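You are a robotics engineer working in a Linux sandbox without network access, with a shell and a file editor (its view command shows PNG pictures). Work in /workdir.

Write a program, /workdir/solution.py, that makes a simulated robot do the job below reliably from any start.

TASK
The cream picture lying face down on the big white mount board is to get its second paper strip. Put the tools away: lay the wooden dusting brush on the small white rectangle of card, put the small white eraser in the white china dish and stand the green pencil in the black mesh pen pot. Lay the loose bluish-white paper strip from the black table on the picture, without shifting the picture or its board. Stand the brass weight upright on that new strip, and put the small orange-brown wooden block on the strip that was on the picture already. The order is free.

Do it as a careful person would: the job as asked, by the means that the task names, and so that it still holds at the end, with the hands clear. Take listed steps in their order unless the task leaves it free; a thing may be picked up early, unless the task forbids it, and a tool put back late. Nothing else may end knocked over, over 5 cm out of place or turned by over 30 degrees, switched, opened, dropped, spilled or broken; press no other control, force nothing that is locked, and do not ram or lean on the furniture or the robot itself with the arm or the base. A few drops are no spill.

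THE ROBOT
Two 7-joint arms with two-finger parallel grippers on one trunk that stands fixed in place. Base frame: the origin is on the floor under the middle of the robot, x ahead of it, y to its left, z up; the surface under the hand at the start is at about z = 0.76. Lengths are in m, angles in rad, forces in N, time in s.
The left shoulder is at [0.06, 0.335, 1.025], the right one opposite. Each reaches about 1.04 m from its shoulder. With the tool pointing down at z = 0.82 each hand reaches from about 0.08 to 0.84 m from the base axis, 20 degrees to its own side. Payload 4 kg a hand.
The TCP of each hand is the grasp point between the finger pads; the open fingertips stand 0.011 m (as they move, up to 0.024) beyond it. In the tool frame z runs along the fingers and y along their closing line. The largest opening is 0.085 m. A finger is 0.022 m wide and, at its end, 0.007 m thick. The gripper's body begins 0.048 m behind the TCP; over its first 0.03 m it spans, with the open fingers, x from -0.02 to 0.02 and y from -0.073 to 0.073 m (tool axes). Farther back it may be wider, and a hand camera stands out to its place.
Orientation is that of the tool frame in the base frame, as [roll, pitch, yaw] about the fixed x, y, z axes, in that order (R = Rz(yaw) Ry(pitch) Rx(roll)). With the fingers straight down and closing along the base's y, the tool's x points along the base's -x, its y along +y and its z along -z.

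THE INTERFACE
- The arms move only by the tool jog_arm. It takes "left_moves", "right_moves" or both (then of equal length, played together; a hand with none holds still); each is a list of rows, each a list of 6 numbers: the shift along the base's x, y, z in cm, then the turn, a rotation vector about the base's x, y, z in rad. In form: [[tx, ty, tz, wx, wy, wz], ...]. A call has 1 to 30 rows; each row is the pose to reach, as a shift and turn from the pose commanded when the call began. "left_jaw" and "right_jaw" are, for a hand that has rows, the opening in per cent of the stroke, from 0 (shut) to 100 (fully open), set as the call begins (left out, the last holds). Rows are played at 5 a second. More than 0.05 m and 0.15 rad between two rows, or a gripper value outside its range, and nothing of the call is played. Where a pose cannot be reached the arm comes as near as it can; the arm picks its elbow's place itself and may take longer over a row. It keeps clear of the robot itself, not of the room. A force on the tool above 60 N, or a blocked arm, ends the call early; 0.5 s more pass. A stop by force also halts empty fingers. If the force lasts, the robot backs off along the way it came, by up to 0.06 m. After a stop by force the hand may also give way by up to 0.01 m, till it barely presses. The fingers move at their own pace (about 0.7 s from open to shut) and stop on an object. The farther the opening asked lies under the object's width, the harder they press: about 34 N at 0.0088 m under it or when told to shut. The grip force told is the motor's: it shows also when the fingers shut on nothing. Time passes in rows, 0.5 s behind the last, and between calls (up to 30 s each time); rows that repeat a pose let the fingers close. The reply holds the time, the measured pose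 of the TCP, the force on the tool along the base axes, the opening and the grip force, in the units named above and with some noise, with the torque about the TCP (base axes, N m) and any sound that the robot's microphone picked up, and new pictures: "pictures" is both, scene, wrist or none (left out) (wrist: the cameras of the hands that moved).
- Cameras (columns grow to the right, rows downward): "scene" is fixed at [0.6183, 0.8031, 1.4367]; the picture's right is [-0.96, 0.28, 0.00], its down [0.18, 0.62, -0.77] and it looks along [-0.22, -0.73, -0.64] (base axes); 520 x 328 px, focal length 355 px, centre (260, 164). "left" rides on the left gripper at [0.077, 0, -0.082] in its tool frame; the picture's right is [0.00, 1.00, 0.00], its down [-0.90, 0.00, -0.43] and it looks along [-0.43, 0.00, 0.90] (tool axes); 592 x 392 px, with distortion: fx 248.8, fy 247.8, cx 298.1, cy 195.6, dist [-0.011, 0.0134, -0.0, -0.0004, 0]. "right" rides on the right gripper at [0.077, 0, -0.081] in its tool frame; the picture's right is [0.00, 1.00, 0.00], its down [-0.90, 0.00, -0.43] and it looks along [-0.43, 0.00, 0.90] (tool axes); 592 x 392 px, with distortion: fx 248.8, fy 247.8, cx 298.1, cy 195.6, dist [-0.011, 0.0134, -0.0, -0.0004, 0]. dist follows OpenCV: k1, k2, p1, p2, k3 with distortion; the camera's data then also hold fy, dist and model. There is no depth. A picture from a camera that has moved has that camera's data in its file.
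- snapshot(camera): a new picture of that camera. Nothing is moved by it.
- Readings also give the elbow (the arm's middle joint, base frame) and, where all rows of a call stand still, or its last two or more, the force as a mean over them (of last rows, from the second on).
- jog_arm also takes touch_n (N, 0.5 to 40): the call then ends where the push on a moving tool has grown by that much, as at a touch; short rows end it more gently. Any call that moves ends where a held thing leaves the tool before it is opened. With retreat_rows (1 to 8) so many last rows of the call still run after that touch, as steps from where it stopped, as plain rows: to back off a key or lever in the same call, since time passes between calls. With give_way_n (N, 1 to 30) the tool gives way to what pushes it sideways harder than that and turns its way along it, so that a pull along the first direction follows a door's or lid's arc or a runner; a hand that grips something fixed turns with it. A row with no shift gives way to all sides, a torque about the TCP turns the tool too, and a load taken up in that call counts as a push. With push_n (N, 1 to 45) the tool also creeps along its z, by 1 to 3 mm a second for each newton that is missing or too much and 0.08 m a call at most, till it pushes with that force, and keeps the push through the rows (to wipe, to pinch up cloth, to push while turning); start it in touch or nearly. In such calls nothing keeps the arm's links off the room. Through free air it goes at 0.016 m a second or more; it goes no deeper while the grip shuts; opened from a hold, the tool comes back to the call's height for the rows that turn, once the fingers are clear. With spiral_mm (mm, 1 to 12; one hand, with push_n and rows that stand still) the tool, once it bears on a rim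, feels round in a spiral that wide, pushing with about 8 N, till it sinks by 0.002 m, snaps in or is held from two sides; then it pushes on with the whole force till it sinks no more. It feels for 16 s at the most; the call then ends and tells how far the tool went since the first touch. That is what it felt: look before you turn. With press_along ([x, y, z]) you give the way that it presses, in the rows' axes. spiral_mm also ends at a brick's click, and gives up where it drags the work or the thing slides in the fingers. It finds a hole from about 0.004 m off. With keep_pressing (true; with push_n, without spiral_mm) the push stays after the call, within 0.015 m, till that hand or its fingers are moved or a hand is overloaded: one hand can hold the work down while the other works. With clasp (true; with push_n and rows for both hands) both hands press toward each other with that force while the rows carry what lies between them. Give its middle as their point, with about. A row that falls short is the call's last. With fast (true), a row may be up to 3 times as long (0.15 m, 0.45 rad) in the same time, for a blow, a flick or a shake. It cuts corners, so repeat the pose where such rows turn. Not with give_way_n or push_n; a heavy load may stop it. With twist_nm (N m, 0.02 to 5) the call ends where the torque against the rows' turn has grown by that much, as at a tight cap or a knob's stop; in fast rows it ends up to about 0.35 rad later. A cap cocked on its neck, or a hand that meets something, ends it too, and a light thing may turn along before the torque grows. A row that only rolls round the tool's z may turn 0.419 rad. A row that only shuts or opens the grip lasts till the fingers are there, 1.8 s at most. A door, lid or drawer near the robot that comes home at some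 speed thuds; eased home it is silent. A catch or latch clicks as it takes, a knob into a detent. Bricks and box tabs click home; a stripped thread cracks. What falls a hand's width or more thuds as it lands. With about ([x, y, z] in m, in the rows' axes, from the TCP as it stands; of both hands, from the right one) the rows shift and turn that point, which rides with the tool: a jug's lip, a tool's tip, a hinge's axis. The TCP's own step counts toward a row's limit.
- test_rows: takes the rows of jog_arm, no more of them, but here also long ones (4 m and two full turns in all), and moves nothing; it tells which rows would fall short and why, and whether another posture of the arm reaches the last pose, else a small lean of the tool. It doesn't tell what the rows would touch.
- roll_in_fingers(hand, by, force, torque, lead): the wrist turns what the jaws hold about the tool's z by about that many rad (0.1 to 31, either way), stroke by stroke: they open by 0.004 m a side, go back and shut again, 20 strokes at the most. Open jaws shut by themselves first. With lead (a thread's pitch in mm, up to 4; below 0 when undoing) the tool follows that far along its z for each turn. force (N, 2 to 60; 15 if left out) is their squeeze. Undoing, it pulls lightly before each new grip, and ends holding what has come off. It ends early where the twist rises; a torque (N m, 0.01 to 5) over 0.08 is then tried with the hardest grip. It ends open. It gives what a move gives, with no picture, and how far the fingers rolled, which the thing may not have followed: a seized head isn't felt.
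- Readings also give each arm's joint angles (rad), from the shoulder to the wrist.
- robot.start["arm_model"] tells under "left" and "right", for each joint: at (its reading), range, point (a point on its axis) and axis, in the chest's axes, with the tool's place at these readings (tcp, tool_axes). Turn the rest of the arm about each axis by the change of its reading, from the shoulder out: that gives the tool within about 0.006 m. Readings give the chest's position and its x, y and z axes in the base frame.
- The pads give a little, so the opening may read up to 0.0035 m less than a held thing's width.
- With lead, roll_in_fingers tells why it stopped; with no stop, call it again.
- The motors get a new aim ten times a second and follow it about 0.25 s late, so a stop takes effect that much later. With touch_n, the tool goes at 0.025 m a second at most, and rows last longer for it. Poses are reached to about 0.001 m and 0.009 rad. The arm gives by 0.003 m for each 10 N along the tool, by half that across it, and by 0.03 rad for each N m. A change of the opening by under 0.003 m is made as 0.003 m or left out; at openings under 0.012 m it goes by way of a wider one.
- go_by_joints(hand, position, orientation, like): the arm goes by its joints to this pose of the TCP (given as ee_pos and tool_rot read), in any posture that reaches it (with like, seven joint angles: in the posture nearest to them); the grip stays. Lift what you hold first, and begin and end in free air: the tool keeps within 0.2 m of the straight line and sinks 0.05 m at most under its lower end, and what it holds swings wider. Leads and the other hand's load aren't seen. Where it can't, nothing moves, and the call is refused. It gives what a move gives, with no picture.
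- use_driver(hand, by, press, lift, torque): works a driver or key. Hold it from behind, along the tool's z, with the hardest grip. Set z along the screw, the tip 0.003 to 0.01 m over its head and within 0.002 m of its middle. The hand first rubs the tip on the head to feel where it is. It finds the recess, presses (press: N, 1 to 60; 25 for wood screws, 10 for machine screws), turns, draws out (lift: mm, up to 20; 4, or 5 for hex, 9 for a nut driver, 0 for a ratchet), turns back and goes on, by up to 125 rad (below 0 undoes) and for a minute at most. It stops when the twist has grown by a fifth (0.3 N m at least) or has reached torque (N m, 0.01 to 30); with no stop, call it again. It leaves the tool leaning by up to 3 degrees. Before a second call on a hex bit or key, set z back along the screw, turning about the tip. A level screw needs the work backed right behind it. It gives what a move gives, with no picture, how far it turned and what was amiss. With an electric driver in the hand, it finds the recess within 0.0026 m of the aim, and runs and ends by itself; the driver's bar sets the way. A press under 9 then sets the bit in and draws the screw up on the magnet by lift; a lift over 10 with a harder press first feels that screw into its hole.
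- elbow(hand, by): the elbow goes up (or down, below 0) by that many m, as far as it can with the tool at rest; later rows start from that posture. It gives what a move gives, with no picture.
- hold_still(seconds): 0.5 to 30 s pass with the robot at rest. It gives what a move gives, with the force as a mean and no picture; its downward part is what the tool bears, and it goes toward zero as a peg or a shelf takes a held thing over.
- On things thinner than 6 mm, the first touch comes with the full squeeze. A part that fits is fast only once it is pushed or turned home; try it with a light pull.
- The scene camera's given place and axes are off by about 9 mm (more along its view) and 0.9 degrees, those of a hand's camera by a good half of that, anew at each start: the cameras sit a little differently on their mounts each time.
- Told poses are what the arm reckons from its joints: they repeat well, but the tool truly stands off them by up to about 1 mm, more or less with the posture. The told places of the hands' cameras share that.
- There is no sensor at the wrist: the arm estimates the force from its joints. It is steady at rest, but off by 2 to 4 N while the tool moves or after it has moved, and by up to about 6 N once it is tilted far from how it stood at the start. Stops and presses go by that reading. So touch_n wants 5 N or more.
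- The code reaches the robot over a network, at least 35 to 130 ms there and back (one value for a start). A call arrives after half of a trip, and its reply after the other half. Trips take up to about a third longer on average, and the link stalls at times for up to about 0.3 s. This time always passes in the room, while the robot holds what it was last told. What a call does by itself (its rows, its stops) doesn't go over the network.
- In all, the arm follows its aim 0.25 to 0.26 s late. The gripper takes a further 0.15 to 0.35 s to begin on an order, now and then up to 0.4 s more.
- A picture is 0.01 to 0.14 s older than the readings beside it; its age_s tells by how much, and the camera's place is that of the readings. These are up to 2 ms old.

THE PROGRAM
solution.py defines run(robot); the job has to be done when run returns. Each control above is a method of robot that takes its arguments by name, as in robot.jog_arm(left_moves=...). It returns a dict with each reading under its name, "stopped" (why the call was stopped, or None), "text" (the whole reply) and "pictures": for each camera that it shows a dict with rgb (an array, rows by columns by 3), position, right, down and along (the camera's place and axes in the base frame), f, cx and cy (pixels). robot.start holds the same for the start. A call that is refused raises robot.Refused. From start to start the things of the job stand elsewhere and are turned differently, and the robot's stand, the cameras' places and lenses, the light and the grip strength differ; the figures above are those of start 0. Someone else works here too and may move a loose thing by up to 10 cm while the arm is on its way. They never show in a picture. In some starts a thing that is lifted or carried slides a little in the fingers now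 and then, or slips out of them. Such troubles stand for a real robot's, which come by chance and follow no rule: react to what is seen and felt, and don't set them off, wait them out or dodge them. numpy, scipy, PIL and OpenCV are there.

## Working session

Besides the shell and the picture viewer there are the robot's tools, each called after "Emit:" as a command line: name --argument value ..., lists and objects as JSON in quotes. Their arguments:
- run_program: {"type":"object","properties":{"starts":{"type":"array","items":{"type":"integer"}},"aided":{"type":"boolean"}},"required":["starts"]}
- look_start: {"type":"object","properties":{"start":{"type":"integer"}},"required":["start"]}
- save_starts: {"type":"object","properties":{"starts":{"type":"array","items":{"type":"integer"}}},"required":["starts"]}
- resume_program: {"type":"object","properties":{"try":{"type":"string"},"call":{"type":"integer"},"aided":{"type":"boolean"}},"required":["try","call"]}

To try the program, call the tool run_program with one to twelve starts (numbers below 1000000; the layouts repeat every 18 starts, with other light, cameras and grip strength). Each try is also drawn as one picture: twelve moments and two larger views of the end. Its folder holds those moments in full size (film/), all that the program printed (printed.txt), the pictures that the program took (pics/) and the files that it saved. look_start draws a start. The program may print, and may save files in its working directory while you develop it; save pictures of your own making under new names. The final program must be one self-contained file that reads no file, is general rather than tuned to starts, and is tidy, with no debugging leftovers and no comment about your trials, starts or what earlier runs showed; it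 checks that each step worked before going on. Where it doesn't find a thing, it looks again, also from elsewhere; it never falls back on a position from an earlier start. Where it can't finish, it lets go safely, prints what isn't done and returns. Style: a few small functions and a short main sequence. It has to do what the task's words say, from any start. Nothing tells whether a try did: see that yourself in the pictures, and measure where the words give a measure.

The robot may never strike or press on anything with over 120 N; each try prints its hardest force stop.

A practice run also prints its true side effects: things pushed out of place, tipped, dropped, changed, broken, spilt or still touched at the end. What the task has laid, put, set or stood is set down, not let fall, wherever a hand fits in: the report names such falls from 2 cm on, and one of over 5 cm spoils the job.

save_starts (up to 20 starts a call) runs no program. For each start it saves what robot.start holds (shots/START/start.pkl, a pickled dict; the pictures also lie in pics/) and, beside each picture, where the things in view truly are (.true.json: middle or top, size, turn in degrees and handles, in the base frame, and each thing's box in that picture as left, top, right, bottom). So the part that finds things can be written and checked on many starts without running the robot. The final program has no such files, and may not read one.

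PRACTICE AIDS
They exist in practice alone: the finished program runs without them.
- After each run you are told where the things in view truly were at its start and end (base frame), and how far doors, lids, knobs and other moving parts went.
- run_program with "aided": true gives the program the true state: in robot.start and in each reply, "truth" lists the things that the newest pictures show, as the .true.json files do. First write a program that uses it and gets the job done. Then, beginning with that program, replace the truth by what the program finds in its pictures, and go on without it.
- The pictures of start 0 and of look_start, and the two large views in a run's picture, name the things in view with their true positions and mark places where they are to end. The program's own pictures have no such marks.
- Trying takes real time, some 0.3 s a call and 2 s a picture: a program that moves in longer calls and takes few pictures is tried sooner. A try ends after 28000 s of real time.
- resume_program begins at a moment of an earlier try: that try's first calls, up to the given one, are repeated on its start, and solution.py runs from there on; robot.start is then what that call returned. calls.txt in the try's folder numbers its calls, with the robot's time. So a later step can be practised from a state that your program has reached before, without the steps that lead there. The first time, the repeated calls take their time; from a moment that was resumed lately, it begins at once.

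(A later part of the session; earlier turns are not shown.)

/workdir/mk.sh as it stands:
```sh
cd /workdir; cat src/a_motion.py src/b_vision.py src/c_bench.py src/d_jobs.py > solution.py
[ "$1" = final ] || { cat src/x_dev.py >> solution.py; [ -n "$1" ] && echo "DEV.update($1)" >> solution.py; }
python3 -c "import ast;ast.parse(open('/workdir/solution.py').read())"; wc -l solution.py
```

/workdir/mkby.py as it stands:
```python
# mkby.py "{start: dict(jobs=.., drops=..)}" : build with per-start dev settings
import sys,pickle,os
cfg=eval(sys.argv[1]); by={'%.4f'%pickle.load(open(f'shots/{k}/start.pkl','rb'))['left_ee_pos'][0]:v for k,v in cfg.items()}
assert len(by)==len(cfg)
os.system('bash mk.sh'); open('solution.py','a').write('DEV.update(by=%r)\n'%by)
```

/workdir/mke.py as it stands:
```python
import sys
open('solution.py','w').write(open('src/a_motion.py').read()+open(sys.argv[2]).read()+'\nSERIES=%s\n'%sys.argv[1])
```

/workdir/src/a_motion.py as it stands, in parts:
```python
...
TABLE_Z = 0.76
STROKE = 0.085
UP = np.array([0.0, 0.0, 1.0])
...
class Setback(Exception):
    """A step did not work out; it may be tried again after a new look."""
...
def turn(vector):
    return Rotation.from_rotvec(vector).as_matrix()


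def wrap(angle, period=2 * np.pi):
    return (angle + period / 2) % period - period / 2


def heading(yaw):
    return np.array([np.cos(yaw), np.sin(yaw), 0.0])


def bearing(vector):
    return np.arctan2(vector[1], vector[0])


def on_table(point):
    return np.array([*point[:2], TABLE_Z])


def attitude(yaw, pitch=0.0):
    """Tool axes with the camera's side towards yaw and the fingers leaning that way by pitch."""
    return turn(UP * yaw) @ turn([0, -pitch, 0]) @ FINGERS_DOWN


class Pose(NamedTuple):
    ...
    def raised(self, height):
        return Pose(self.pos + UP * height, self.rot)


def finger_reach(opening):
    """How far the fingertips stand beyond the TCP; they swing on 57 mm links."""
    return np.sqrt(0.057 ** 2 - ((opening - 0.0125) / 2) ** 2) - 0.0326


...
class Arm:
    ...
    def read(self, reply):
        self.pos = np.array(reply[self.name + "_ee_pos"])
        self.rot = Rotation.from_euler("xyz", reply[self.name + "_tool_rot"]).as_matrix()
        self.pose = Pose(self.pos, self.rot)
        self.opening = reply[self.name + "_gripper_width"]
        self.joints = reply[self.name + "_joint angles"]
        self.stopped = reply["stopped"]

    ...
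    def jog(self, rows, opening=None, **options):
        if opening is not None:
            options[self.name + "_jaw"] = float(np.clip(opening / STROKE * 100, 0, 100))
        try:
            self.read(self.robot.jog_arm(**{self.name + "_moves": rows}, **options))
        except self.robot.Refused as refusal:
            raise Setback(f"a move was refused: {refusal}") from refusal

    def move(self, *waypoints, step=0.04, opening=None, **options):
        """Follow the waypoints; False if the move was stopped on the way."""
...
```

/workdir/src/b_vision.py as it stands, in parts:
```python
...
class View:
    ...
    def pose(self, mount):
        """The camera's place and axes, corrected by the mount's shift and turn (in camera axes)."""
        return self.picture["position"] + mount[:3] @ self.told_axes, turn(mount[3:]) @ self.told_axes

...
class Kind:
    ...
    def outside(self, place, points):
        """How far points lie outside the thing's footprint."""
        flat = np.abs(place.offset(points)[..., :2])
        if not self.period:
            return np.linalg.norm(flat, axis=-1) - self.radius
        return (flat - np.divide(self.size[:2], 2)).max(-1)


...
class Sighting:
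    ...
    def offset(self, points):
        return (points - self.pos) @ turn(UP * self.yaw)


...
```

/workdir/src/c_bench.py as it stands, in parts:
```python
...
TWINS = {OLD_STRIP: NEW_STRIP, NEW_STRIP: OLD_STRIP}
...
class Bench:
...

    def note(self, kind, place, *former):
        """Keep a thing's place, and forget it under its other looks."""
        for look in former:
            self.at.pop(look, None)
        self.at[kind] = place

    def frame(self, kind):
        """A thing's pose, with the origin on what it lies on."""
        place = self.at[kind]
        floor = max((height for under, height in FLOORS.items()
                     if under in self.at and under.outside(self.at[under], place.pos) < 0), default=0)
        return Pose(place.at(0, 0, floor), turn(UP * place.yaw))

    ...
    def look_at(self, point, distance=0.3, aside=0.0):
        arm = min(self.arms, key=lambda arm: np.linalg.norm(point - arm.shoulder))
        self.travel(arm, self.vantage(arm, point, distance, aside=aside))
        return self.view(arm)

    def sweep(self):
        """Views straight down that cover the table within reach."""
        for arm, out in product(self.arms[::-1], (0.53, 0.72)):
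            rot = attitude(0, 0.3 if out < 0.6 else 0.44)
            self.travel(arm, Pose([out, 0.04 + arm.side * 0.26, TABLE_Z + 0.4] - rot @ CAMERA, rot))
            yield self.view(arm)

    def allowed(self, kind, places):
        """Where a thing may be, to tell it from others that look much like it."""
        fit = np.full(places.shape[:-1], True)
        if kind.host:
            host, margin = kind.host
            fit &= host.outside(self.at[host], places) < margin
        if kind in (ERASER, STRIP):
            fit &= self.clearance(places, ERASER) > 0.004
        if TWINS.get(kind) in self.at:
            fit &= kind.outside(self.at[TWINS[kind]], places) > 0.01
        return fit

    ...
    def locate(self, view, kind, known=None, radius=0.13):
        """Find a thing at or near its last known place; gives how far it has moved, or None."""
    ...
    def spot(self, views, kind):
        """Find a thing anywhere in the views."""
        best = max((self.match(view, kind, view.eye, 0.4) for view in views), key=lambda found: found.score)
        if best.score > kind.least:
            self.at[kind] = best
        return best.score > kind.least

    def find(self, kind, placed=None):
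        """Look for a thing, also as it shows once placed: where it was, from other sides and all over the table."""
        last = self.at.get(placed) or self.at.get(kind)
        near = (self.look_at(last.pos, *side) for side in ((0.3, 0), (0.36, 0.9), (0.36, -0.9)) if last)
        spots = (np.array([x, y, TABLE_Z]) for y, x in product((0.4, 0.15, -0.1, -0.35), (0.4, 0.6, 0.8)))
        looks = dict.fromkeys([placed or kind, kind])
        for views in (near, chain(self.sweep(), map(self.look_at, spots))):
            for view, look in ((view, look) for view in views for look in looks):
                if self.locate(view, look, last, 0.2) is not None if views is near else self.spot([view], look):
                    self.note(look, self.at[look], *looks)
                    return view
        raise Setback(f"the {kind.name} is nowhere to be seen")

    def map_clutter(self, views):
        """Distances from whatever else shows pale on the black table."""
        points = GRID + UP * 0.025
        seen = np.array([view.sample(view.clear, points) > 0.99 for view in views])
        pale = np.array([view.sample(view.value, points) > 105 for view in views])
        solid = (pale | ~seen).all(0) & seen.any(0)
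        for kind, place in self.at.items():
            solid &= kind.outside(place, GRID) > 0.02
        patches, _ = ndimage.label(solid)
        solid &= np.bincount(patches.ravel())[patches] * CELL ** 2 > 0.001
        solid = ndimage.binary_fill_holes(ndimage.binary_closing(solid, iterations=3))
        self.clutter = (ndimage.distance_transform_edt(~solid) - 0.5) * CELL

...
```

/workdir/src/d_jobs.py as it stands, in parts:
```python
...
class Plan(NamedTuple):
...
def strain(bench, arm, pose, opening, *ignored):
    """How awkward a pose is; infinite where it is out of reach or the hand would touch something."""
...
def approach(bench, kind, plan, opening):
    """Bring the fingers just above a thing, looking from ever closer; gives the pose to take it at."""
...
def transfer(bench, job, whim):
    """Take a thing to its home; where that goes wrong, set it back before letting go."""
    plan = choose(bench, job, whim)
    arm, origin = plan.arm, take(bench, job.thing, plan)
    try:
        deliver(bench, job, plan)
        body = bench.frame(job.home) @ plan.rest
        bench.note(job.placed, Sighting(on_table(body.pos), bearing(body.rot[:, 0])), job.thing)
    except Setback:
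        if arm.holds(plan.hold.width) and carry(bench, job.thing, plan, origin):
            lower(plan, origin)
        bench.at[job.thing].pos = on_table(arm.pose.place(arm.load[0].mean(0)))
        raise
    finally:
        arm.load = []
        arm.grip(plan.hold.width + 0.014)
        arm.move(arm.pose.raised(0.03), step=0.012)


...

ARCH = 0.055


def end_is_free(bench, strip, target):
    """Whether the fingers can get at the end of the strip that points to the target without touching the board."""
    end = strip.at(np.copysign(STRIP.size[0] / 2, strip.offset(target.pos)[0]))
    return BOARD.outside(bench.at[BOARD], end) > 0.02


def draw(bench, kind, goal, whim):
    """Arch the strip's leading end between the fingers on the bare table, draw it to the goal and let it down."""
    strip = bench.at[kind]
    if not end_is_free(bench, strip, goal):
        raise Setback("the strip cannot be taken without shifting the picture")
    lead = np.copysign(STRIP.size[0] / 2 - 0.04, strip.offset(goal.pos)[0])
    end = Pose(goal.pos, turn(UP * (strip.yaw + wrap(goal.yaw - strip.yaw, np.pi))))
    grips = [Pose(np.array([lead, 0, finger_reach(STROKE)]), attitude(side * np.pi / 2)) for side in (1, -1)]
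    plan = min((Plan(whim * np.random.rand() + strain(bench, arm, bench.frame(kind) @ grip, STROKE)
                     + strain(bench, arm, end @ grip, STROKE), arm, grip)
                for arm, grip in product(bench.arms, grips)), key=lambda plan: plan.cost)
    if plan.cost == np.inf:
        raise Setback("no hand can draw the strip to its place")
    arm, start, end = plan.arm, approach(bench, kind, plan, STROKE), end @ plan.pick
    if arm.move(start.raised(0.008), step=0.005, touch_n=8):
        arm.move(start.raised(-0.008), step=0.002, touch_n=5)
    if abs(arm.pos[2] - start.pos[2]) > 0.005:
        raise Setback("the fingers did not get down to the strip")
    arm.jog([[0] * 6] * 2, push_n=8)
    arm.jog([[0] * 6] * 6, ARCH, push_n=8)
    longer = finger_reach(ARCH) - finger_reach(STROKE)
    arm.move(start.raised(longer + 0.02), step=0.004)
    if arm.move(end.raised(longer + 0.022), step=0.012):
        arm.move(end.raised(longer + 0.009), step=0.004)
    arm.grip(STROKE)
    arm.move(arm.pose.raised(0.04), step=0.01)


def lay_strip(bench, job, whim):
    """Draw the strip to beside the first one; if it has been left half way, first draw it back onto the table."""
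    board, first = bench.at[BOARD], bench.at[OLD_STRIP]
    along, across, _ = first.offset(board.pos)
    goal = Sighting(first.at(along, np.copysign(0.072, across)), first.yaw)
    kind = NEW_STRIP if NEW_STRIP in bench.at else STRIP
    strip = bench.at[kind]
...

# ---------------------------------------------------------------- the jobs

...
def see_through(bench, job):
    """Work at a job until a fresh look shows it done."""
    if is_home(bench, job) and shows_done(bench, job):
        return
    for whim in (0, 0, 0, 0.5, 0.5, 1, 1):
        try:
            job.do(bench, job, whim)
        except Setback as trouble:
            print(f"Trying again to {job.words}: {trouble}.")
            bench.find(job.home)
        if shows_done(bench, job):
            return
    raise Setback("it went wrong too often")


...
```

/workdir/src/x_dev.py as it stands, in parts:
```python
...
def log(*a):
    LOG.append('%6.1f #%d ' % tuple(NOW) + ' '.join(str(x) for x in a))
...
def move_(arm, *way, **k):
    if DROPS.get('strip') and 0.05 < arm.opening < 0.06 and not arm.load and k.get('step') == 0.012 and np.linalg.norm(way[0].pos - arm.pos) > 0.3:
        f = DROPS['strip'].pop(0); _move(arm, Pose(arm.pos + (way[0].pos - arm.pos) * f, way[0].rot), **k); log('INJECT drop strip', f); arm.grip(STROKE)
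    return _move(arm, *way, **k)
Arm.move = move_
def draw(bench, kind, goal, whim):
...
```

Emit:
run_program --starts '[20,4]' --aided true

```text
start 20: the program ran to its end; ended at 270 s after 142 calls; force stops 0; side effects: none; picture: runs/021_start20/film.png
truly, at the start (base frame, m): flat dusting brush middle [0.358, 0.37, 0.765], turned 0.0 degrees; mount board offcut middle [0.739, 0.444, 0.761], turned 45.0 degrees; eraser middle [0.373, 0.242, 0.767], turned 78.0 degrees; white china dish middle [0.505, -0.14, 0.781], turned -90.0 degrees; green pencil middle [0.621, 0.26, 0.764], turned 71.0 degrees; pen pot middle [0.788, 0.201, 0.809], turned -114.0 degrees; paper strip middle [0.38, -0.08, 0.76], its own corners [[0.352, 0.068, 0.76], [0.362, -0.229, 0.76], [0.408, -0.228, 0.761], [0.398, 0.069, 0.761]], 100% lying open; watercolour picture middle [0.425, 0.32, 0.761], its own corners [[0.337, 0.459, 0.762], [0.348, 0.176, 0.763], [0.512, 0.182, 0.762], [0.501, 0.465, 0.762]], 100% lying open; brass paper weight middle [0.586, 0.082, 0.782], turned -68.0 degrees; pine offcut middle [0.752, 0.306, 0.767], turned 36.0 degrees; picture's paper strip middle [0.482, 0.33, 0.762], its own corners [[0.453, 0.478, 0.763], [0.465, 0.181, 0.763], [0.512, 0.183, 0.762], [0.499, 0.48, 0.762]], 100% lying open; white mount board middle [0.426, 0.318, 0.761], turned -88.0 degrees; near turn button middle [0.591, -0.183, 0.792], turned to 0.0 degrees (shut 0.0, open 90.0); left turn button middle [0.703, 0.019, 0.792], turned to 0.0 degrees (shut 0.0, open 90.0)
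truly, at the end (base frame, m): flat dusting brush middle [0.358, 0.37, 0.765], turned 0.0 degrees; mount board offcut middle [0.739, 0.444, 0.761], turned 45.0 degrees; eraser middle [0.373, 0.242, 0.767], turned 78.0 degrees; white china dish middle [0.505, -0.14, 0.781], turned -90.0 degrees; green pencil middle [0.621, 0.26, 0.764], turned 71.0 degrees; pen pot middle [0.788, 0.201, 0.809], turned -114.0 degrees; paper strip middle [0.376, -0.127, 0.762], its own corners [[0.349, 0.019, 0.76], [0.357, -0.275, 0.76], [0.404, -0.274, 0.76], [0.395, 0.021, 0.76]], 100% lying open; watercolour picture middle [0.425, 0.32, 0.761], its own corners [[0.337, 0.459, 0.762], [0.348, 0.176, 0.763], [0.512, 0.182, 0.762], [0.501, 0.465, 0.762]], 100% lying open; brass paper weight middle [0.586, 0.082, 0.782], turned -68.0 degrees; pine offcut middle [0.752, 0.306, 0.767], turned 36.0 degrees; picture's paper strip middle [0.482, 0.33, 0.762], its own corners [[0.453, 0.478, 0.763], [0.465, 0.181, 0.763], [0.512, 0.183, 0.762], [0.499, 0.48, 0.762]], 100% lying open; near turn button middle [0.591, -0.183, 0.792], turned to 0.0 degrees (shut 0.0, open 90.0); bone folder middle [0.375, -0.6, 0.763], turned 78.0 degrees; filler sheet middle [0.715, -0.171, 0.785], its own corners [[0.62, -0.016, 0.785], [0.62, -0.326, 0.785], [0.81, -0.326, 0.785], [0.81, -0.016, 0.785]], 100% lying open; white window mat middle [0.715, -0.171, 0.784], turned -90.0 degrees; pine picture frame middle [0.715, -0.171, 0.775], turned -90.0 degrees
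truly, parts that move: near turn button turns from 0 (shut) to 90 (open) degrees: 0 at the start, 0 to 0 on the way, 0 at the end; left turn button turns from 0 (shut) to 90 (open) degrees: 0 at the start, 0 to 0 on the way, 0 at the end
+1 108 64 ((1, 57), (4, 51)): 23/281 | h0 23/280 |/282 h1 27/274 |/275 h4 31/269 | draw 46/264 OK | rel top3 len297
-1 108 64 ((1, 57), (4, 51)): 23/280 | h0 24/278 |/278 h1 28/273 |/272 h2 31/266 | draw 48/264 OK | rel top3 len297
+1 108 61 ((2, 51),): 25/277 | h0 25/276 |/279 h2 29/271 | draw 47/265 OK | rel top6 len296
-1 108 61 ((2, 51),): 25/276 | h0 25/275 |/276 h1 29/270 | draw 9/295 SLIP | rel top9 len295
-1 108 61 ((1, 55), (4, 49)): 26/276 | h0 27/274 |/275 h1 29/270 |/271 h4 32/266 | draw 48/260 OK | rel top9 len294
+1 108 61 ((1, 55), (4, 49)): 25/275 | h1 25/274 |/275 h1 29/270 |/270 h3 32/265 | draw 47/260 OK | rel top9 len294
-1 108 59 ((4, 49),): 28/272 | h0 28/272 |/277 h4 29/273 | draw 9/295 SLIP | rel top9 len295
-1 108 59 ((4, 49),): 28/273 | h0 28/271 |/275 h4 31/268 | draw 46/263 OK | rel top9 len295
+1 108 59 ((2, 53), (8, 47)): 27/273 | h0 27/272 |/272 h1 30/268 |/268 h8 36/260 | draw 48/257 OK | rel top9 len294
-1 108 59 ((2, 53), (8, 47)): 28/272 | h0 28/272 |/272 h1 32/266 |/265 h8 40/258 | draw 52/256 OK | rel top9 len294

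start 4: the program ran to its end; ended at 283 s after 145 calls; force stops 0; side effects: none; picture: runs/021_start4/film.png
truly, at the start (base frame, m): flat dusting brush middle [0.308, 0.27, 0.765], turned 0.0 degrees; mount board offcut middle [0.775, 0.299, 0.761], turned 149.0 degrees; eraser middle [0.328, 0.205, 0.767], turned 57.0 degrees; white china dish middle [0.4, -0.419, 0.781], turned 97.0 degrees; green pencil middle [0.572, 0.24, 0.764], turned 108.0 degrees; pen pot middle [0.711, 0.067, 0.809], turned -81.0 degrees; paper strip middle [0.33, -0.18, 0.76], its own corners [[0.302, -0.032, 0.76], [0.312, -0.329, 0.76], [0.358, -0.328, 0.761], [0.348, -0.031, 0.761]], 100% lying open; watercolour picture middle [0.375, 0.221, 0.761], its own corners [[0.287, 0.359, 0.762], [0.298, 0.076, 0.762], [0.462, 0.082, 0.762], [0.451, 0.365, 0.762]], 100% lying open; brass paper weight middle [0.432, -0.129, 0.782], turned 2.0 degrees; pine offcut middle [0.594, -0.012, 0.767], turned -87.0 degrees; picture's paper strip middle [0.432, 0.231, 0.762], its own corners [[0.403, 0.378, 0.763], [0.415, 0.081, 0.763], [0.461, 0.083, 0.762], [0.449, 0.38, 0.762]], 100% lying open; white mount board middle [0.376, 0.218, 0.761], turned -88.0 degrees; left turn button middle [0.653, -0.081, 0.792], turned to 0.0 degrees (shut 0.0, open 90.0); near turn button middle [0.541, -0.283, 0.792], turned to 0.0 degrees (shut 0.0, open 90.0); filler sheet middle [0.665, -0.271, 0.785], its own corners [[0.57, -0.116, 0.785], [0.57, -0.426, 0.785], [0.76, -0.426, 0.785], [0.76, -0.116, 0.785]], 100% lying open; white window mat middle [0.665, -0.271, 0.784], turned -90.0 degrees
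truly, at the end (base frame, m): flat dusting brush middle [0.308, 0.27, 0.765], turned 0.0 degrees; mount board offcut middle [0.775, 0.299, 0.761], turned 149.0 degrees; eraser middle [0.328, 0.205, 0.767], turned 57.0 degrees; white china dish middle [0.4, -0.419, 0.781], turned 97.0 degrees; green pencil middle [0.572, 0.24, 0.764], turned 108.0 degrees; pen pot middle [0.711, 0.067, 0.809], turned -81.0 degrees; paper strip middle [0.327, -0.173, 0.763], its own corners [[0.294, -0.028, 0.76], [0.314, -0.321, 0.76], [0.36, -0.318, 0.76], [0.341, -0.025, 0.76]], 100% lying open; watercolour picture middle [0.375, 0.221, 0.761], its own corners [[0.287, 0.359, 0.762], [0.298, 0.076, 0.762], [0.462, 0.082, 0.762], [0.451, 0.365, 0.762]], 100% lying open; brass paper weight middle [0.432, -0.129, 0.782], turned 2.0 degrees; pine offcut middle [0.594, -0.012, 0.767], turned -87.0 degrees; picture's paper strip middle [0.432, 0.231, 0.762], its own corners [[0.403, 0.378, 0.763], [0.415, 0.081, 0.763], [0.461, 0.083, 0.762], [0.449, 0.38, 0.762]], 100% lying open; near turn button middle [0.541, -0.283, 0.792], turned to 0.0 degrees (shut 0.0, open 90.0); bone folder middle [0.325, -0.7, 0.763], turned 78.0 degrees; filler sheet middle [0.665, -0.271, 0.785], its own corners [[0.57, -0.116, 0.785], [0.57, -0.426, 0.785], [0.76, -0.426, 0.785], [0.76, -0.116, 0.785]], 100% lying open; white window mat middle [0.665, -0.271, 0.784], turned -90.0 degrees; pine picture frame middle [0.665, -0.271, 0.775], turned -90.0 degrees
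truly, parts that move: left turn button turns from 0 (shut) to 90 (open) degrees: 0 at the start, 0 to 0 on the way, 0 at the end; near turn button turns from 0 (shut) to 90 (open) degrees: 0 at the start, 0 to 0 on the way, 0 at the end; right turn button turns from 0 (shut) to 90 (open) degrees: 0 at the start, 0 to 0 on the way, 0 at the end
+1 108 64 ((1, 57), (4, 51)): 26/276 | h-0 26/275 |/276 h0 27/271 |/271 h2 31/266 | draw 49/263 OK | rel top3 len297
-1 108 64 ((1, 57), (4, 51)): 24/276 | h0 23/278 |/279 h0 29/271 |/270 h2 31/265 | draw 48/263 OK | rel top4 len297
+1 108 61 ((2, 51),): 27/274 | h0 26/273 |/273 h2 31/263 | draw 51/259 OK | rel top4 len296
-1 108 61 ((2, 51),): 27/274 | h0 28/274 |/273 h0 30/263 | draw 50/260 OK | rel top4 len297
+1 108 61 ((1, 55), (4, 49)): 27/272 | h1 26/276 |/276 h1 31/268 |/267 h2 32/264 | draw 52/259 OK | rel top10 len295
-1 108 61 ((1, 55), (4, 49)): 26/271 | h0 26/272 |/274 h1 29/264 |/263 h2 32/261 | draw 49/261 OK | rel top9 len295
+1 108 59 ((4, 49),): 28/270 | h0 28/272 |/275 h5 32/269 | draw 47/262 OK | rel top10 len294
-1 108 59 ((4, 49),): 27/270 | h0 28/270 |/275 h2 31/266 | draw 49/259 OK | rel top10 len294
+1 108 59 ((2, 53), (8, 47)): 30/268 | h0 29/267 |/267 h2 32/264 |/262 h7 39/255 | draw 52/252 OK | rel top10 len293
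-1 108 59 ((2, 53), (8, 47)): 29/269 | h-0 30/267 |/267 h-0 30/263 |/261 h7 40/255 | draw 53/253 OK | rel top10 len294
```

```bash
cd /workdir && python3 mke.py "[(l,64,((1,57),(4,50)),.025) for l in (112,105,108,115,102) for _ in (0,1)]" exp_strip3.py
```

```text
(no output)
```

Emit:
run_program --starts '[25,28,35]' --aided true

```text
start 25: the program ran to its end; ended at 258 s after 148 calls; force stops 0; side effects: none; picture: runs/022_start25/film.png
truly, at the start (base frame, m): flat dusting brush middle [0.358, 0.37, 0.765], turned 0.0 degrees; mount board offcut middle [0.684, 0.457, 0.761], turned 120.0 degrees; eraser middle [0.415, 0.25, 0.767], turned 48.0 degrees; white china dish middle [0.496, -0.165, 0.781], turned 9.0 degrees; green pencil middle [0.704, 0.281, 0.764], turned -5.0 degrees; pen pot middle [0.82, 0.165, 0.809], turned 106.0 degrees; paper strip middle [0.38, -0.08, 0.76], its own corners [[0.352, 0.068, 0.76], [0.362, -0.229, 0.76], [0.408, -0.228, 0.761], [0.398, 0.069, 0.761]], 100% lying open; watercolour picture middle [0.425, 0.32, 0.761], its own corners [[0.337, 0.459, 0.762], [0.348, 0.176, 0.762], [0.512, 0.182, 0.762], [0.501, 0.465, 0.762]], 100% lying open; brass paper weight middle [0.489, 0.025, 0.782], turned -74.0 degrees; pine offcut middle [0.599, 0.095, 0.767], turned -53.0 degrees; picture's paper strip middle [0.482, 0.33, 0.762], its own corners [[0.453, 0.478, 0.763], [0.465, 0.181, 0.763], [0.512, 0.183, 0.762], [0.499, 0.48, 0.762]], 100% lying open; white mount board middle [0.426, 0.318, 0.761], turned -88.0 degrees; third length of tape middle [0.464, 0.642, 0.775], its own corners [[0.45, 0.651, 0.761], [0.48, 0.64, 0.761], [0.481, 0.641, 0.79], [0.45, 0.65, 0.79]], 18% lying open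; near turn button middle [0.591, -0.183, 0.792], turned to 0.0 degrees (shut 0.0, open 90.0); aluminium ruler middle [0.622, 0.583, 0.764], turned -88.0 degrees; second length of tape middle [0.492, 0.654, 0.775], its own corners [[0.481, 0.64, 0.761], [0.495, 0.673, 0.761], [0.496, 0.669, 0.79], [0.482, 0.641, 0.79]], 19% lying open
truly, at the end (base frame, m): flat dusting brush middle [0.358, 0.37, 0.765], turned 0.0 degrees; mount board offcut middle [0.684, 0.457, 0.761], turned 120.0 degrees; eraser middle [0.415, 0.25, 0.767], turned 48.0 degrees; white china dish middle [0.496, -0.165, 0.781], turned 9.0 degrees; green pencil middle [0.704, 0.281, 0.764], turned -5.0 degrees; pen pot middle [0.82, 0.165, 0.809], turned 106.0 degrees; paper strip middle [0.378, -0.064, 0.762], its own corners [[0.357, 0.085, 0.76], [0.352, -0.211, 0.76], [0.398, -0.212, 0.76], [0.404, 0.084, 0.76]], 100% lying open; watercolour picture middle [0.425, 0.32, 0.761], its own corners [[0.337, 0.459, 0.762], [0.348, 0.176, 0.762], [0.512, 0.182, 0.762], [0.501, 0.465, 0.762]], 100% lying open; brass paper weight middle [0.489, 0.025, 0.782], turned -74.0 degrees; pine offcut middle [0.599, 0.095, 0.767], turned -53.0 degrees; picture's paper strip middle [0.482, 0.331, 0.762], its own corners [[0.453, 0.478, 0.763], [0.465, 0.181, 0.763], [0.512, 0.183, 0.762], [0.499, 0.48, 0.762]], 100% lying open; bone folder middle [0.375, -0.6, 0.763], turned 78.0 degrees; filler sheet middle [0.715, -0.171, 0.785], its own corners [[0.62, -0.016, 0.785], [0.62, -0.326, 0.785], [0.81, -0.326, 0.785], [0.81, -0.016, 0.785]], 100% lying open; white window mat middle [0.715, -0.171, 0.784], turned -90.0 degrees; pine picture frame middle [0.715, -0.171, 0.775], turned -90.0 degrees; brown backing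 board middle [0.65, -0.605, 0.761], turned 1.0 degrees
truly, parts that move: near turn button turns from 0 (shut) to 90 (open) degrees: 0 at the start, 0 to 0 on the way, 0 at the end; left turn button turns from 0 (shut) to 90 (open) degrees: 0 at the start, 0 to 0 on the way, 0 at the end
+1 112 64 ((1, 57), (4, 50)): 21/283 | h0 21/282 |/285 h1 22/281 |/297 h3 2/297 | draw 2/297 SLIP | rel top2 len297
+1 112 64 ((1, 57), (4, 50)): 19/284 | h0 19/284 |/286 h1 21/281 |/284 h4 22/281 | draw 3/297 SLIP | rel top3 len297
+1 105 64 ((1, 57), (4, 50)): 26/277 | h0 27/276 |/277 h1 28/274 |/272 h4 32/266 | draw 48/261 OK | rel top4 len297
-1 105 64 ((1, 57), (4, 50)): 25/278 | h0 25/275 |/275 h0 28/268 |/267 h4 35/261 | draw 49/259 OK | rel top3 len297
+1 108 64 ((1, 57), (4, 50)): 24/280 | h0 25/279 |/281 h1 27/274 |/274 h4 32/268 | draw 48/262 OK | rel top5 len297
-1 108 64 ((1, 57), (4, 50)): 24/278 | h0 24/277 |/278 h1 27/274 |/273 h3 32/263 | draw 49/260 OK | rel top4 len297
+1 115 64 ((1, 57), (4, 50)): 18/287 | h0 19/285 |/296 h1 4/297 |/296 h5 4/296 | draw 4/296 SLIP | rel top4 len296
+1 115 64 ((1, 57), (4, 50)): 16/289 | h1 18/288 |/296 h2 4/296 |/296 h4 4/296 | draw 4/296 SLIP | rel top4 len296
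+1 102 64 ((1, 57), (4, 50)): 25/277 | h0 27/276 |/275 h2 32/268 |/266 h4 36/255 | draw 51/253 OK | rel top5 len297
-1 102 64 ((1, 57), (4, 50)): 24/278 | h1 26/276 |/276 h1 31/269 |/266 h3 36/261 | draw 47/262 OK | rel top7 len296

start 28: the program ran to its end; ended at 285 s after 147 calls; force stops 0; side effects: none; picture: runs/022_start28/film.png
truly, at the start (base frame, m): flat dusting brush middle [0.308, 0.42, 0.765], turned 0.0 degrees; mount board offcut middle [0.784, 0.44, 0.761], turned -21.0 degrees; eraser middle [0.358, 0.32, 0.767], turned -100.0 degrees; white china dish middle [0.445, -0.148, 0.781], turned 74.0 degrees; green pencil middle [0.601, 0.539, 0.764], turned 173.0 degrees; pen pot middle [0.73, 0.243, 0.809], turned 100.0 degrees; paper strip middle [0.33, -0.03, 0.76], its own corners [[0.302, 0.118, 0.76], [0.312, -0.179, 0.76], [0.358, -0.178, 0.761], [0.348, 0.119, 0.761]], 100% lying open; watercolour picture middle [0.375, 0.371, 0.761], its own corners [[0.287, 0.509, 0.762], [0.298, 0.226, 0.762], [0.462, 0.232, 0.762], [0.451, 0.515, 0.762]], 100% lying open; brass paper weight middle [0.416, 0.041, 0.782], turned -161.0 degrees; pine offcut middle [0.565, 0.315, 0.767], turned 80.0 degrees; picture's paper strip middle [0.432, 0.381, 0.762], its own corners [[0.403, 0.528, 0.763], [0.415, 0.231, 0.763], [0.461, 0.233, 0.762], [0.449, 0.53, 0.762]], 100% lying open; white mount board middle [0.376, 0.368, 0.761], turned -88.0 degrees; near turn button middle [0.541, -0.133, 0.792], turned to 0.0 degrees (shut 0.0, open 90.0); third length of tape middle [0.414, 0.692, 0.775], its own corners [[0.399, 0.701, 0.761], [0.43, 0.69, 0.761], [0.431, 0.691, 0.79], [0.4, 0.7, 0.79]], 18% lying open; second length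 of tape middle [0.442, 0.704, 0.775], its own corners [[0.431, 0.69, 0.761], [0.445, 0.723, 0.761], [0.445, 0.719, 0.79], [0.432, 0.691, 0.79]], 19% lying open; aluminium ruler middle [0.572, 0.633, 0.764], turned -88.0 degrees
truly, at the end (base frame, m): flat dusting brush middle [0.308, 0.42, 0.765], turned 0.0 degrees; mount board offcut middle [0.784, 0.44, 0.761], turned -21.0 degrees; eraser middle [0.358, 0.32, 0.767], turned -100.0 degrees; white china dish middle [0.445, -0.148, 0.781], turned 74.0 degrees; green pencil middle [0.601, 0.539, 0.764], turned 173.0 degrees; pen pot middle [0.73, 0.243, 0.809], turned 100.0 degrees; paper strip middle [0.322, -0.021, 0.762], its own corners [[0.304, 0.127, 0.76], [0.294, -0.168, 0.76], [0.341, -0.169, 0.76], [0.35, 0.126, 0.76]], 100% lying open; watercolour picture middle [0.375, 0.371, 0.761], its own corners [[0.287, 0.509, 0.762], [0.298, 0.226, 0.762], [0.462, 0.232, 0.762], [0.451, 0.515, 0.762]], 100% lying open; brass paper weight middle [0.416, 0.041, 0.782], turned -161.0 degrees; pine offcut middle [0.565, 0.315, 0.767], turned 80.0 degrees; picture's paper strip middle [0.432, 0.381, 0.762], its own corners [[0.403, 0.528, 0.763], [0.415, 0.231, 0.763], [0.461, 0.233, 0.762], [0.449, 0.53, 0.762]], 100% lying open; near turn button middle [0.541, -0.133, 0.792], turned to 0.0 degrees (shut 0.0, open 90.0); bone folder middle [0.325, -0.55, 0.763], turned 78.0 degrees; brown backing board middle [0.6, -0.555, 0.761], turned 1.0 degrees; filler sheet middle [0.665, -0.121, 0.785], its own corners [[0.57, 0.034, 0.785], [0.57, -0.276, 0.785], [0.76, -0.276, 0.785], [0.76, 0.034, 0.785]], 100% lying open; white window mat middle [0.665, -0.121, 0.784], turned -90.0 degrees
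truly, parts that move: near turn button turns from 0 (shut) to 90 (open) degrees: 0 at the start, 0 to 0 on the way, 0 at the end; left turn button turns from 0 (shut) to 90 (open) degrees: 0 at the start, 0 to 0 on the way, 0 at the end
+1 112 64 ((1, 57), (4, 50)): 20/285 | h1 20/284 |/287 h1 21/281 |/282 h3 24/279 | draw 4/297 SLIP | rel top4 len297
+1 112 64 ((1, 57), (4, 50)): 19/284 | h1 21/284 |/285 h1 22/282 |/285 h4 5/296 | draw 5/296 SLIP | rel top5 len296
+1 105 64 ((1, 57), (4, 50)): 27/274 | h1 29/274 |/274 h1 31/269 |/267 h4 36/259 | draw 51/255 OK | rel top6 len296
-1 105 64 ((1, 57), (4, 50)): 26/276 | h0 25/274 |/274 h1 29/267 |/266 h4 35/259 | draw 49/258 OK | rel top5 len296
+1 108 64 ((1, 57), (4, 50)): 25/280 | h2 25/280 |/281 h1 27/275 |/275 h4 31/269 | draw 47/264 OK | rel top7 len296
-1 108 64 ((1, 57), (4, 50)): 24/279 | h0 23/279 |/279 h1 28/272 |/271 h3 32/267 | draw 47/265 OK | rel top7 len295
+1 115 64 ((1, 57), (4, 50)): 18/286 | h1 19/286 |/295 h1 7/295 |/295 h4 7/295 | draw 7/295 SLIP | rel top7 len295
-1 115 64 ((1, 57), (4, 50)): 19/285 | h-0 19/284 |/287 h1 21/281 |/281 h3 26/278 | draw 7/295 SLIP | rel top7 len295
+1 102 64 ((1, 57), (4, 50)): 26/274 | h1 28/273 |/272 h1 30/266 |/263 h4 36/256 | draw 51/253 OK | rel top7 len295
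-1 102 64 ((1, 57), (4, 50)): 26/274 | h1 27/274 |/273 h1 30/268 |/264 h4 36/258 | draw 50/256 OK | rel top7 len295

start 35: the program ran to its end; ended at 250 s after 147 calls; force stops 0; side effects: none; picture: runs/022_start35/film.png
truly, at the start (base frame, m): flat dusting brush middle [0.458, 0.37, 0.765], turned 0.0 degrees; mount board offcut middle [0.901, 0.322, 0.761], turned 115.0 degrees; eraser middle [0.484, 0.299, 0.767], turned -143.0 degrees; white china dish middle [0.594, -0.251, 0.781], turned -165.0 degrees; green pencil middle [0.687, 0.413, 0.764], turned 78.0 degrees; pen pot middle [0.769, 0.118, 0.809], turned 60.0 degrees; paper strip middle [0.48, -0.08, 0.76], its own corners [[0.452, 0.068, 0.76], [0.462, -0.229, 0.76], [0.508, -0.228, 0.761], [0.498, 0.069, 0.761]], 100% lying open; watercolour picture middle [0.525, 0.32, 0.761], its own corners [[0.437, 0.459, 0.762], [0.448, 0.176, 0.762], [0.612, 0.182, 0.762], [0.601, 0.465, 0.762]], 100% lying open; brass paper weight middle [0.638, -0.014, 0.782], turned 7.0 degrees; pine offcut middle [0.554, 0.08, 0.767], turned 132.0 degrees; picture's paper strip middle [0.582, 0.33, 0.762], its own corners [[0.553, 0.478, 0.763], [0.565, 0.181, 0.763], [0.612, 0.183, 0.762], [0.599, 0.48, 0.762]], 100% lying open; white mount board middle [0.526, 0.318, 0.761], turned -88.0 degrees; near turn button middle [0.691, -0.183, 0.792], turned to 0.0 degrees (shut 0.0, open 90.0); third length of tape middle [0.564, 0.642, 0.775], its own corners [[0.55, 0.651, 0.761], [0.58, 0.64, 0.761], [0.581, 0.641, 0.79], [0.55, 0.65, 0.79]], 18% lying open
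truly, at the end (base frame, m): flat dusting brush middle [0.458, 0.37, 0.765], turned 0.0 degrees; mount board offcut middle [0.901, 0.322, 0.761], turned 115.0 degrees; eraser middle [0.484, 0.299, 0.767], turned -143.0 degrees; white china dish middle [0.594, -0.251, 0.781], turned -165.0 degrees; green pencil middle [0.687, 0.413, 0.764], turned 78.0 degrees; pen pot middle [0.769, 0.118, 0.809], turned 60.0 degrees; paper strip middle [0.464, -0.039, 0.762], its own corners [[0.447, 0.109, 0.76], [0.435, -0.185, 0.76], [0.482, -0.187, 0.76], [0.494, 0.107, 0.76]], 100% lying open; watercolour picture middle [0.525, 0.32, 0.761], its own corners [[0.437, 0.459, 0.762], [0.448, 0.176, 0.762], [0.612, 0.182, 0.762], [0.601, 0.465, 0.762]], 100% lying open; brass paper weight middle [0.638, -0.014, 0.782], turned 7.0 degrees; pine offcut middle [0.554, 0.08, 0.767], turned 132.0 degrees; picture's paper strip middle [0.582, 0.33, 0.762], its own corners [[0.553, 0.478, 0.763], [0.565, 0.181, 0.763], [0.612, 0.183, 0.762], [0.599, 0.48, 0.762]], 100% lying open; near turn button middle [0.691, -0.183, 0.792], turned to 0.0 degrees (shut 0.0, open 90.0); bone folder middle [0.475, -0.6, 0.763], turned 78.0 degrees; filler sheet middle [0.815, -0.171, 0.785], its own corners [[0.72, -0.016, 0.785], [0.72, -0.326, 0.785], [0.91, -0.326, 0.785], [0.91, -0.016, 0.785]], 100% lying open; white window mat middle [0.815, -0.171, 0.784], turned -90.0 degrees; pine picture frame middle [0.815, -0.171, 0.775], turned -90.0 degrees
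truly, parts that move: near turn button turns from 0 (shut) to 90 (open) degrees: 0 at the start, 0 to 0 on the way, 0 at the end; left turn button turns from 0 (shut) to 90 (open) degrees: 0 at the start, 0 to 0 on the way, 0 at the end
+1 112 64 ((1, 57), (4, 50)): 19/284 | h-0 20/283 |/297 h1 2/297 |/297 h4 2/297 | draw 2/297 SLIP | rel top2 len297
+1 112 64 ((1, 57), (4, 50)): 19/285 | h0 20/283 |/284 h0 22/281 |/297 h4 3/297 | draw 3/297 SLIP | rel top3 len297
+1 105 64 ((1, 57), (4, 50)): 26/276 | h-0 27/275 |/275 h0 31/267 |/266 h4 37/259 | draw 53/256 OK | rel top8 len296
-1 105 64 ((1, 57), (4, 50)): 24/277 | h0 24/276 |/276 h0 27/267 |/267 h3 33/259 | draw 50/256 OK | rel top7 len296
+1 108 64 ((1, 57), (4, 50)): 25/278 | h0 26/278 |/278 h1 28/274 |/274 h4 32/267 | draw 47/264 OK | rel top8 len296
-1 108 64 ((1, 57), (4, 50)): 23/279 | h-0 24/277 |/277 h-0 26/272 |/271 h3 31/265 | draw 45/267 OK | rel top7 len296
+1 115 64 ((1, 57), (4, 50)): 18/287 | h1 19/287 |/296 h2 7/296 |/296 h4 7/296 | draw 8/296 SLIP | rel top8 len296
+1 115 64 ((1, 57), (4, 50)): 18/286 | h0 19/285 |/286 h1 22/280 |/284 h3 23/281 | draw 7/296 SLIP | rel top7 len296
+1 102 64 ((1, 57), (4, 50)): 25/275 | h0 26/274 |/274 h1 31/268 |/265 h4 37/256 | draw 52/254 OK | rel top8 len296
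-1 102 64 ((1, 57), (4, 50)): 27/274 | h-0 26/274 |/274 h-0 30/267 |/265 h4 36/260 | draw 9/294 SLIP | rel top9 len294
```

```bash
cd /workdir && python3 - <<'E'
p='src/d_jobs.py'; s=open(p).read()
a=s.index('ARCH = 0.055'); b=s.index('# ---------------------------------------------------------------- the jobs')
s=s[:a]+'''def end_is_free(bench, strip, target):
    """Whether the fingers can get at the end of the strip that points to the target without touching the board."""
    end = strip.at(np.copysign(STRIP.size[0] / 2, strip.offset(target.pos)[0]))
    return BOARD.outside(bench.at[BOARD], end) > 0.02


def gather(arm, pose, span):
    """Push the strip's end up into an arch of that span; narrowing it only as the fingertips rise avoids a crease."""
    if arm.move(pose.raised(0.008), step=0.005, touch_n=8):
        arm.move(pose.raised(-0.008), step=0.002, touch_n=5)
    if abs(arm.pos[2] - pose.pos[2]) > 0.005:
        raise Setback("the fingers did not get down to the strip")
    arm.jog([[0] * 6] * 2, push_n=8)
    arm.jog([[0] * 6] * 6, 0.064, push_n=8)
    table = arm.pos[2] - finger_reach(arm.opening)
    arm.jog([[0, 0, 0.25, 0, 0, 0], [0, 0, 0.5, 0, 0, 0]])
    for height, opening in ((0.001, 0.057), (0.004, span)):
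        arm.move(arm.pose.raised(table + height + finger_reach(opening) - arm.pos[2]), step=0.002)
        arm.grip(opening)


def draw(bench, kind, goal, whim):
    """Draw the strip by its leading end, taken on the bare table, to the goal; gives where it was let go."""
    strip = bench.at[kind]
    if not end_is_free(bench, strip, goal):
        raise Setback("the strip cannot be taken without shifting the picture")
    way, yaw = np.sign(strip.offset(goal.pos)[0]), strip.yaw + wrap(goal.yaw - strip.yaw, np.pi)
    lead, span = way * (STRIP.size[0] / 2 - 0.0435 - 0.004 * whim), 0.045 if whim else 0.05
    end = Pose(goal.pos, turn(UP * yaw))
    grips = [Pose(np.array([lead, 0, finger_reach(STROKE)]), turn([0, 0.01 * way, 0]) @ attitude(side * np.pi / 2))
             for side in (1, -1)]
    plan = min((Plan(whim * np.random.rand() + strain(bench, arm, bench.frame(kind) @ grip, STROKE)
                     + strain(bench, arm, end @ grip, STROKE), arm, grip)
                for arm, grip in product(bench.arms, grips)), key=lambda plan: plan.cost)
    if plan.cost == np.inf:
        raise Setback("no hand can draw the strip to its place")
    arm, start = plan.arm, approach(bench, kind, plan, STROKE)
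    end = (end @ plan.pick).raised(finger_reach(span) - finger_reach(STROKE))
    gather(arm, start, span)
    if arm.move(arm.pose.raised(0.012), step=0.004) and arm.move(end.raised(0.022), step=0.012):
        arm.move(end.raised(0.009), step=0.004)
    arm.grip(STROKE)
    arm.move(arm.pose.raised(0.04), step=0.01)
    return Sighting(on_table(arm.pos) - lead * heading(yaw), yaw)


def lay_strip(bench, job, whim):
    """Draw the strip to beside the first one; if it has been left half way, draw it back onto the table instead."""
    board, first = bench.at[BOARD], bench.at[OLD_STRIP]
    along, across, _ = first.offset(board.pos)
    goal = Sighting(first.at(along, np.copysign(0.072, across)), first.yaw)
    kind = NEW_STRIP if NEW_STRIP in bench.at else STRIP
    strip = bench.at[kind]
    if not end_is_free(bench, strip, goal):
        ahead, apart = strip.offset(board.pos)[0], (STRIP.size[0] + BOARD.size[0]) / 2 + 0.055
        goal = Sighting(strip.at(ahead - np.copysign(apart, ahead)), strip.yaw)
    bench.at[STRIP], bench.at[NEW_STRIP] = strip, draw(bench, kind, goal, whim)


'''+s[b:]
s=s.replace("for whim in (0, 0, 0, 0.5, 0.5, 1, 1):","for whim in np.linspace(0, 1, 8) ** 2:")
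s=s.replace('''        bench.note(job.placed, Sighting(on_table(body.pos), bearing(body.rot[:, 0])), job.thing)
''','''        bench.at[job.placed] = Sighting(on_table(body.pos), bearing(body.rot[:, 0]))
''')
open(p,'w').write(s)

p='src/c_bench.py'; s=open(p).read()
a=s.index('    def note('); b=s.index('    def frame(')
s=s[:a]+s[b:]
a=s.index('    def find('); b=s.index('    def map_clutter(')
s=s[:a]+'''    def find(self, kind, placed=None):
        """Look for a thing, also as it shows once placed: where it was, from other sides and all over the table."""
        looks = list(dict.fromkeys([placed or kind, kind]))
        lasts = [self.at[look] for look in looks if look in self.at]
        sides = product(((0.3, 0), (0.36, 0.9), (0.36, -0.9)), lasts)
        spots = (np.array([x, y, TABLE_Z]) for y, x in product((0.4, 0.15, -0.1, -0.35), (0.4, 0.6, 0.8)))
        near = ((self.look_at(last.pos, *side), last) for side, last in sides)
        far = ((view, None) for view in chain(self.sweep(), map(self.look_at, spots)))
        for view, last in chain(near, far):
            for look in looks:
                if self.locate(view, look, last, 0.2) is not None if last else self.spot([view], look):
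                    for former in set(looks) - {look}:
                        self.at.pop(former, None)
                    return view
        raise Setback(f"the {kind.name} is nowhere to be seen")

'''+s[b:]
s=s.replace('''        if TWINS.get(kind) in self.at:
''','''        if kind in TWINS:
            fit &= np.abs(self.at[BOARD].offset(places)[..., 1]) < 0.08
        if TWINS.get(kind) in self.at:
''')
open(p,'w').write(s)
s=open('src/x_dev.py').read()
s=s.replace("0.05 < arm.opening < 0.06 and not arm.load","0.04 < arm.opening < 0.06 and not arm.load").replace("log('INJECT drop strip', f); arm.grip(STROKE)\n","log('INJECT drop strip', f); arm.grip(STROKE)\n        if f > 0.2: return False\n")
open('src/x_dev.py','w').write(s)
E
python3 mkby.py "{16:dict(drops={'strip':[0.1]},jobs=[0,1,2,3,4]),4:dict(drops={'strip':[0.7]},jobs=[0,1,2,3,4])}"
```

```text
1107 solution.py
```

```bash
cd /workdir && python3 - <<'E'
p='src/c_bench.py'; s=open(p).read()
s=s.replace("sides = product(((0.3, 0), (0.36, 0.9), (0.36, -0.9)), lasts)\n","sides = ((0.3, 0), (0.36, 0.9), (0.36, -0.9))\n").replace("for side, last in sides)","for last, side in product(lasts, sides))")
open(p,'w').write(s)
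E
python3 mkby.py "{16:dict(drops={'strip':[0.1]},jobs=[0,1,2,3,4]),4:dict(drops={'strip':[0.7]},jobs=[0,1,2,3,4])}"
```

```text
1107 solution.py
```

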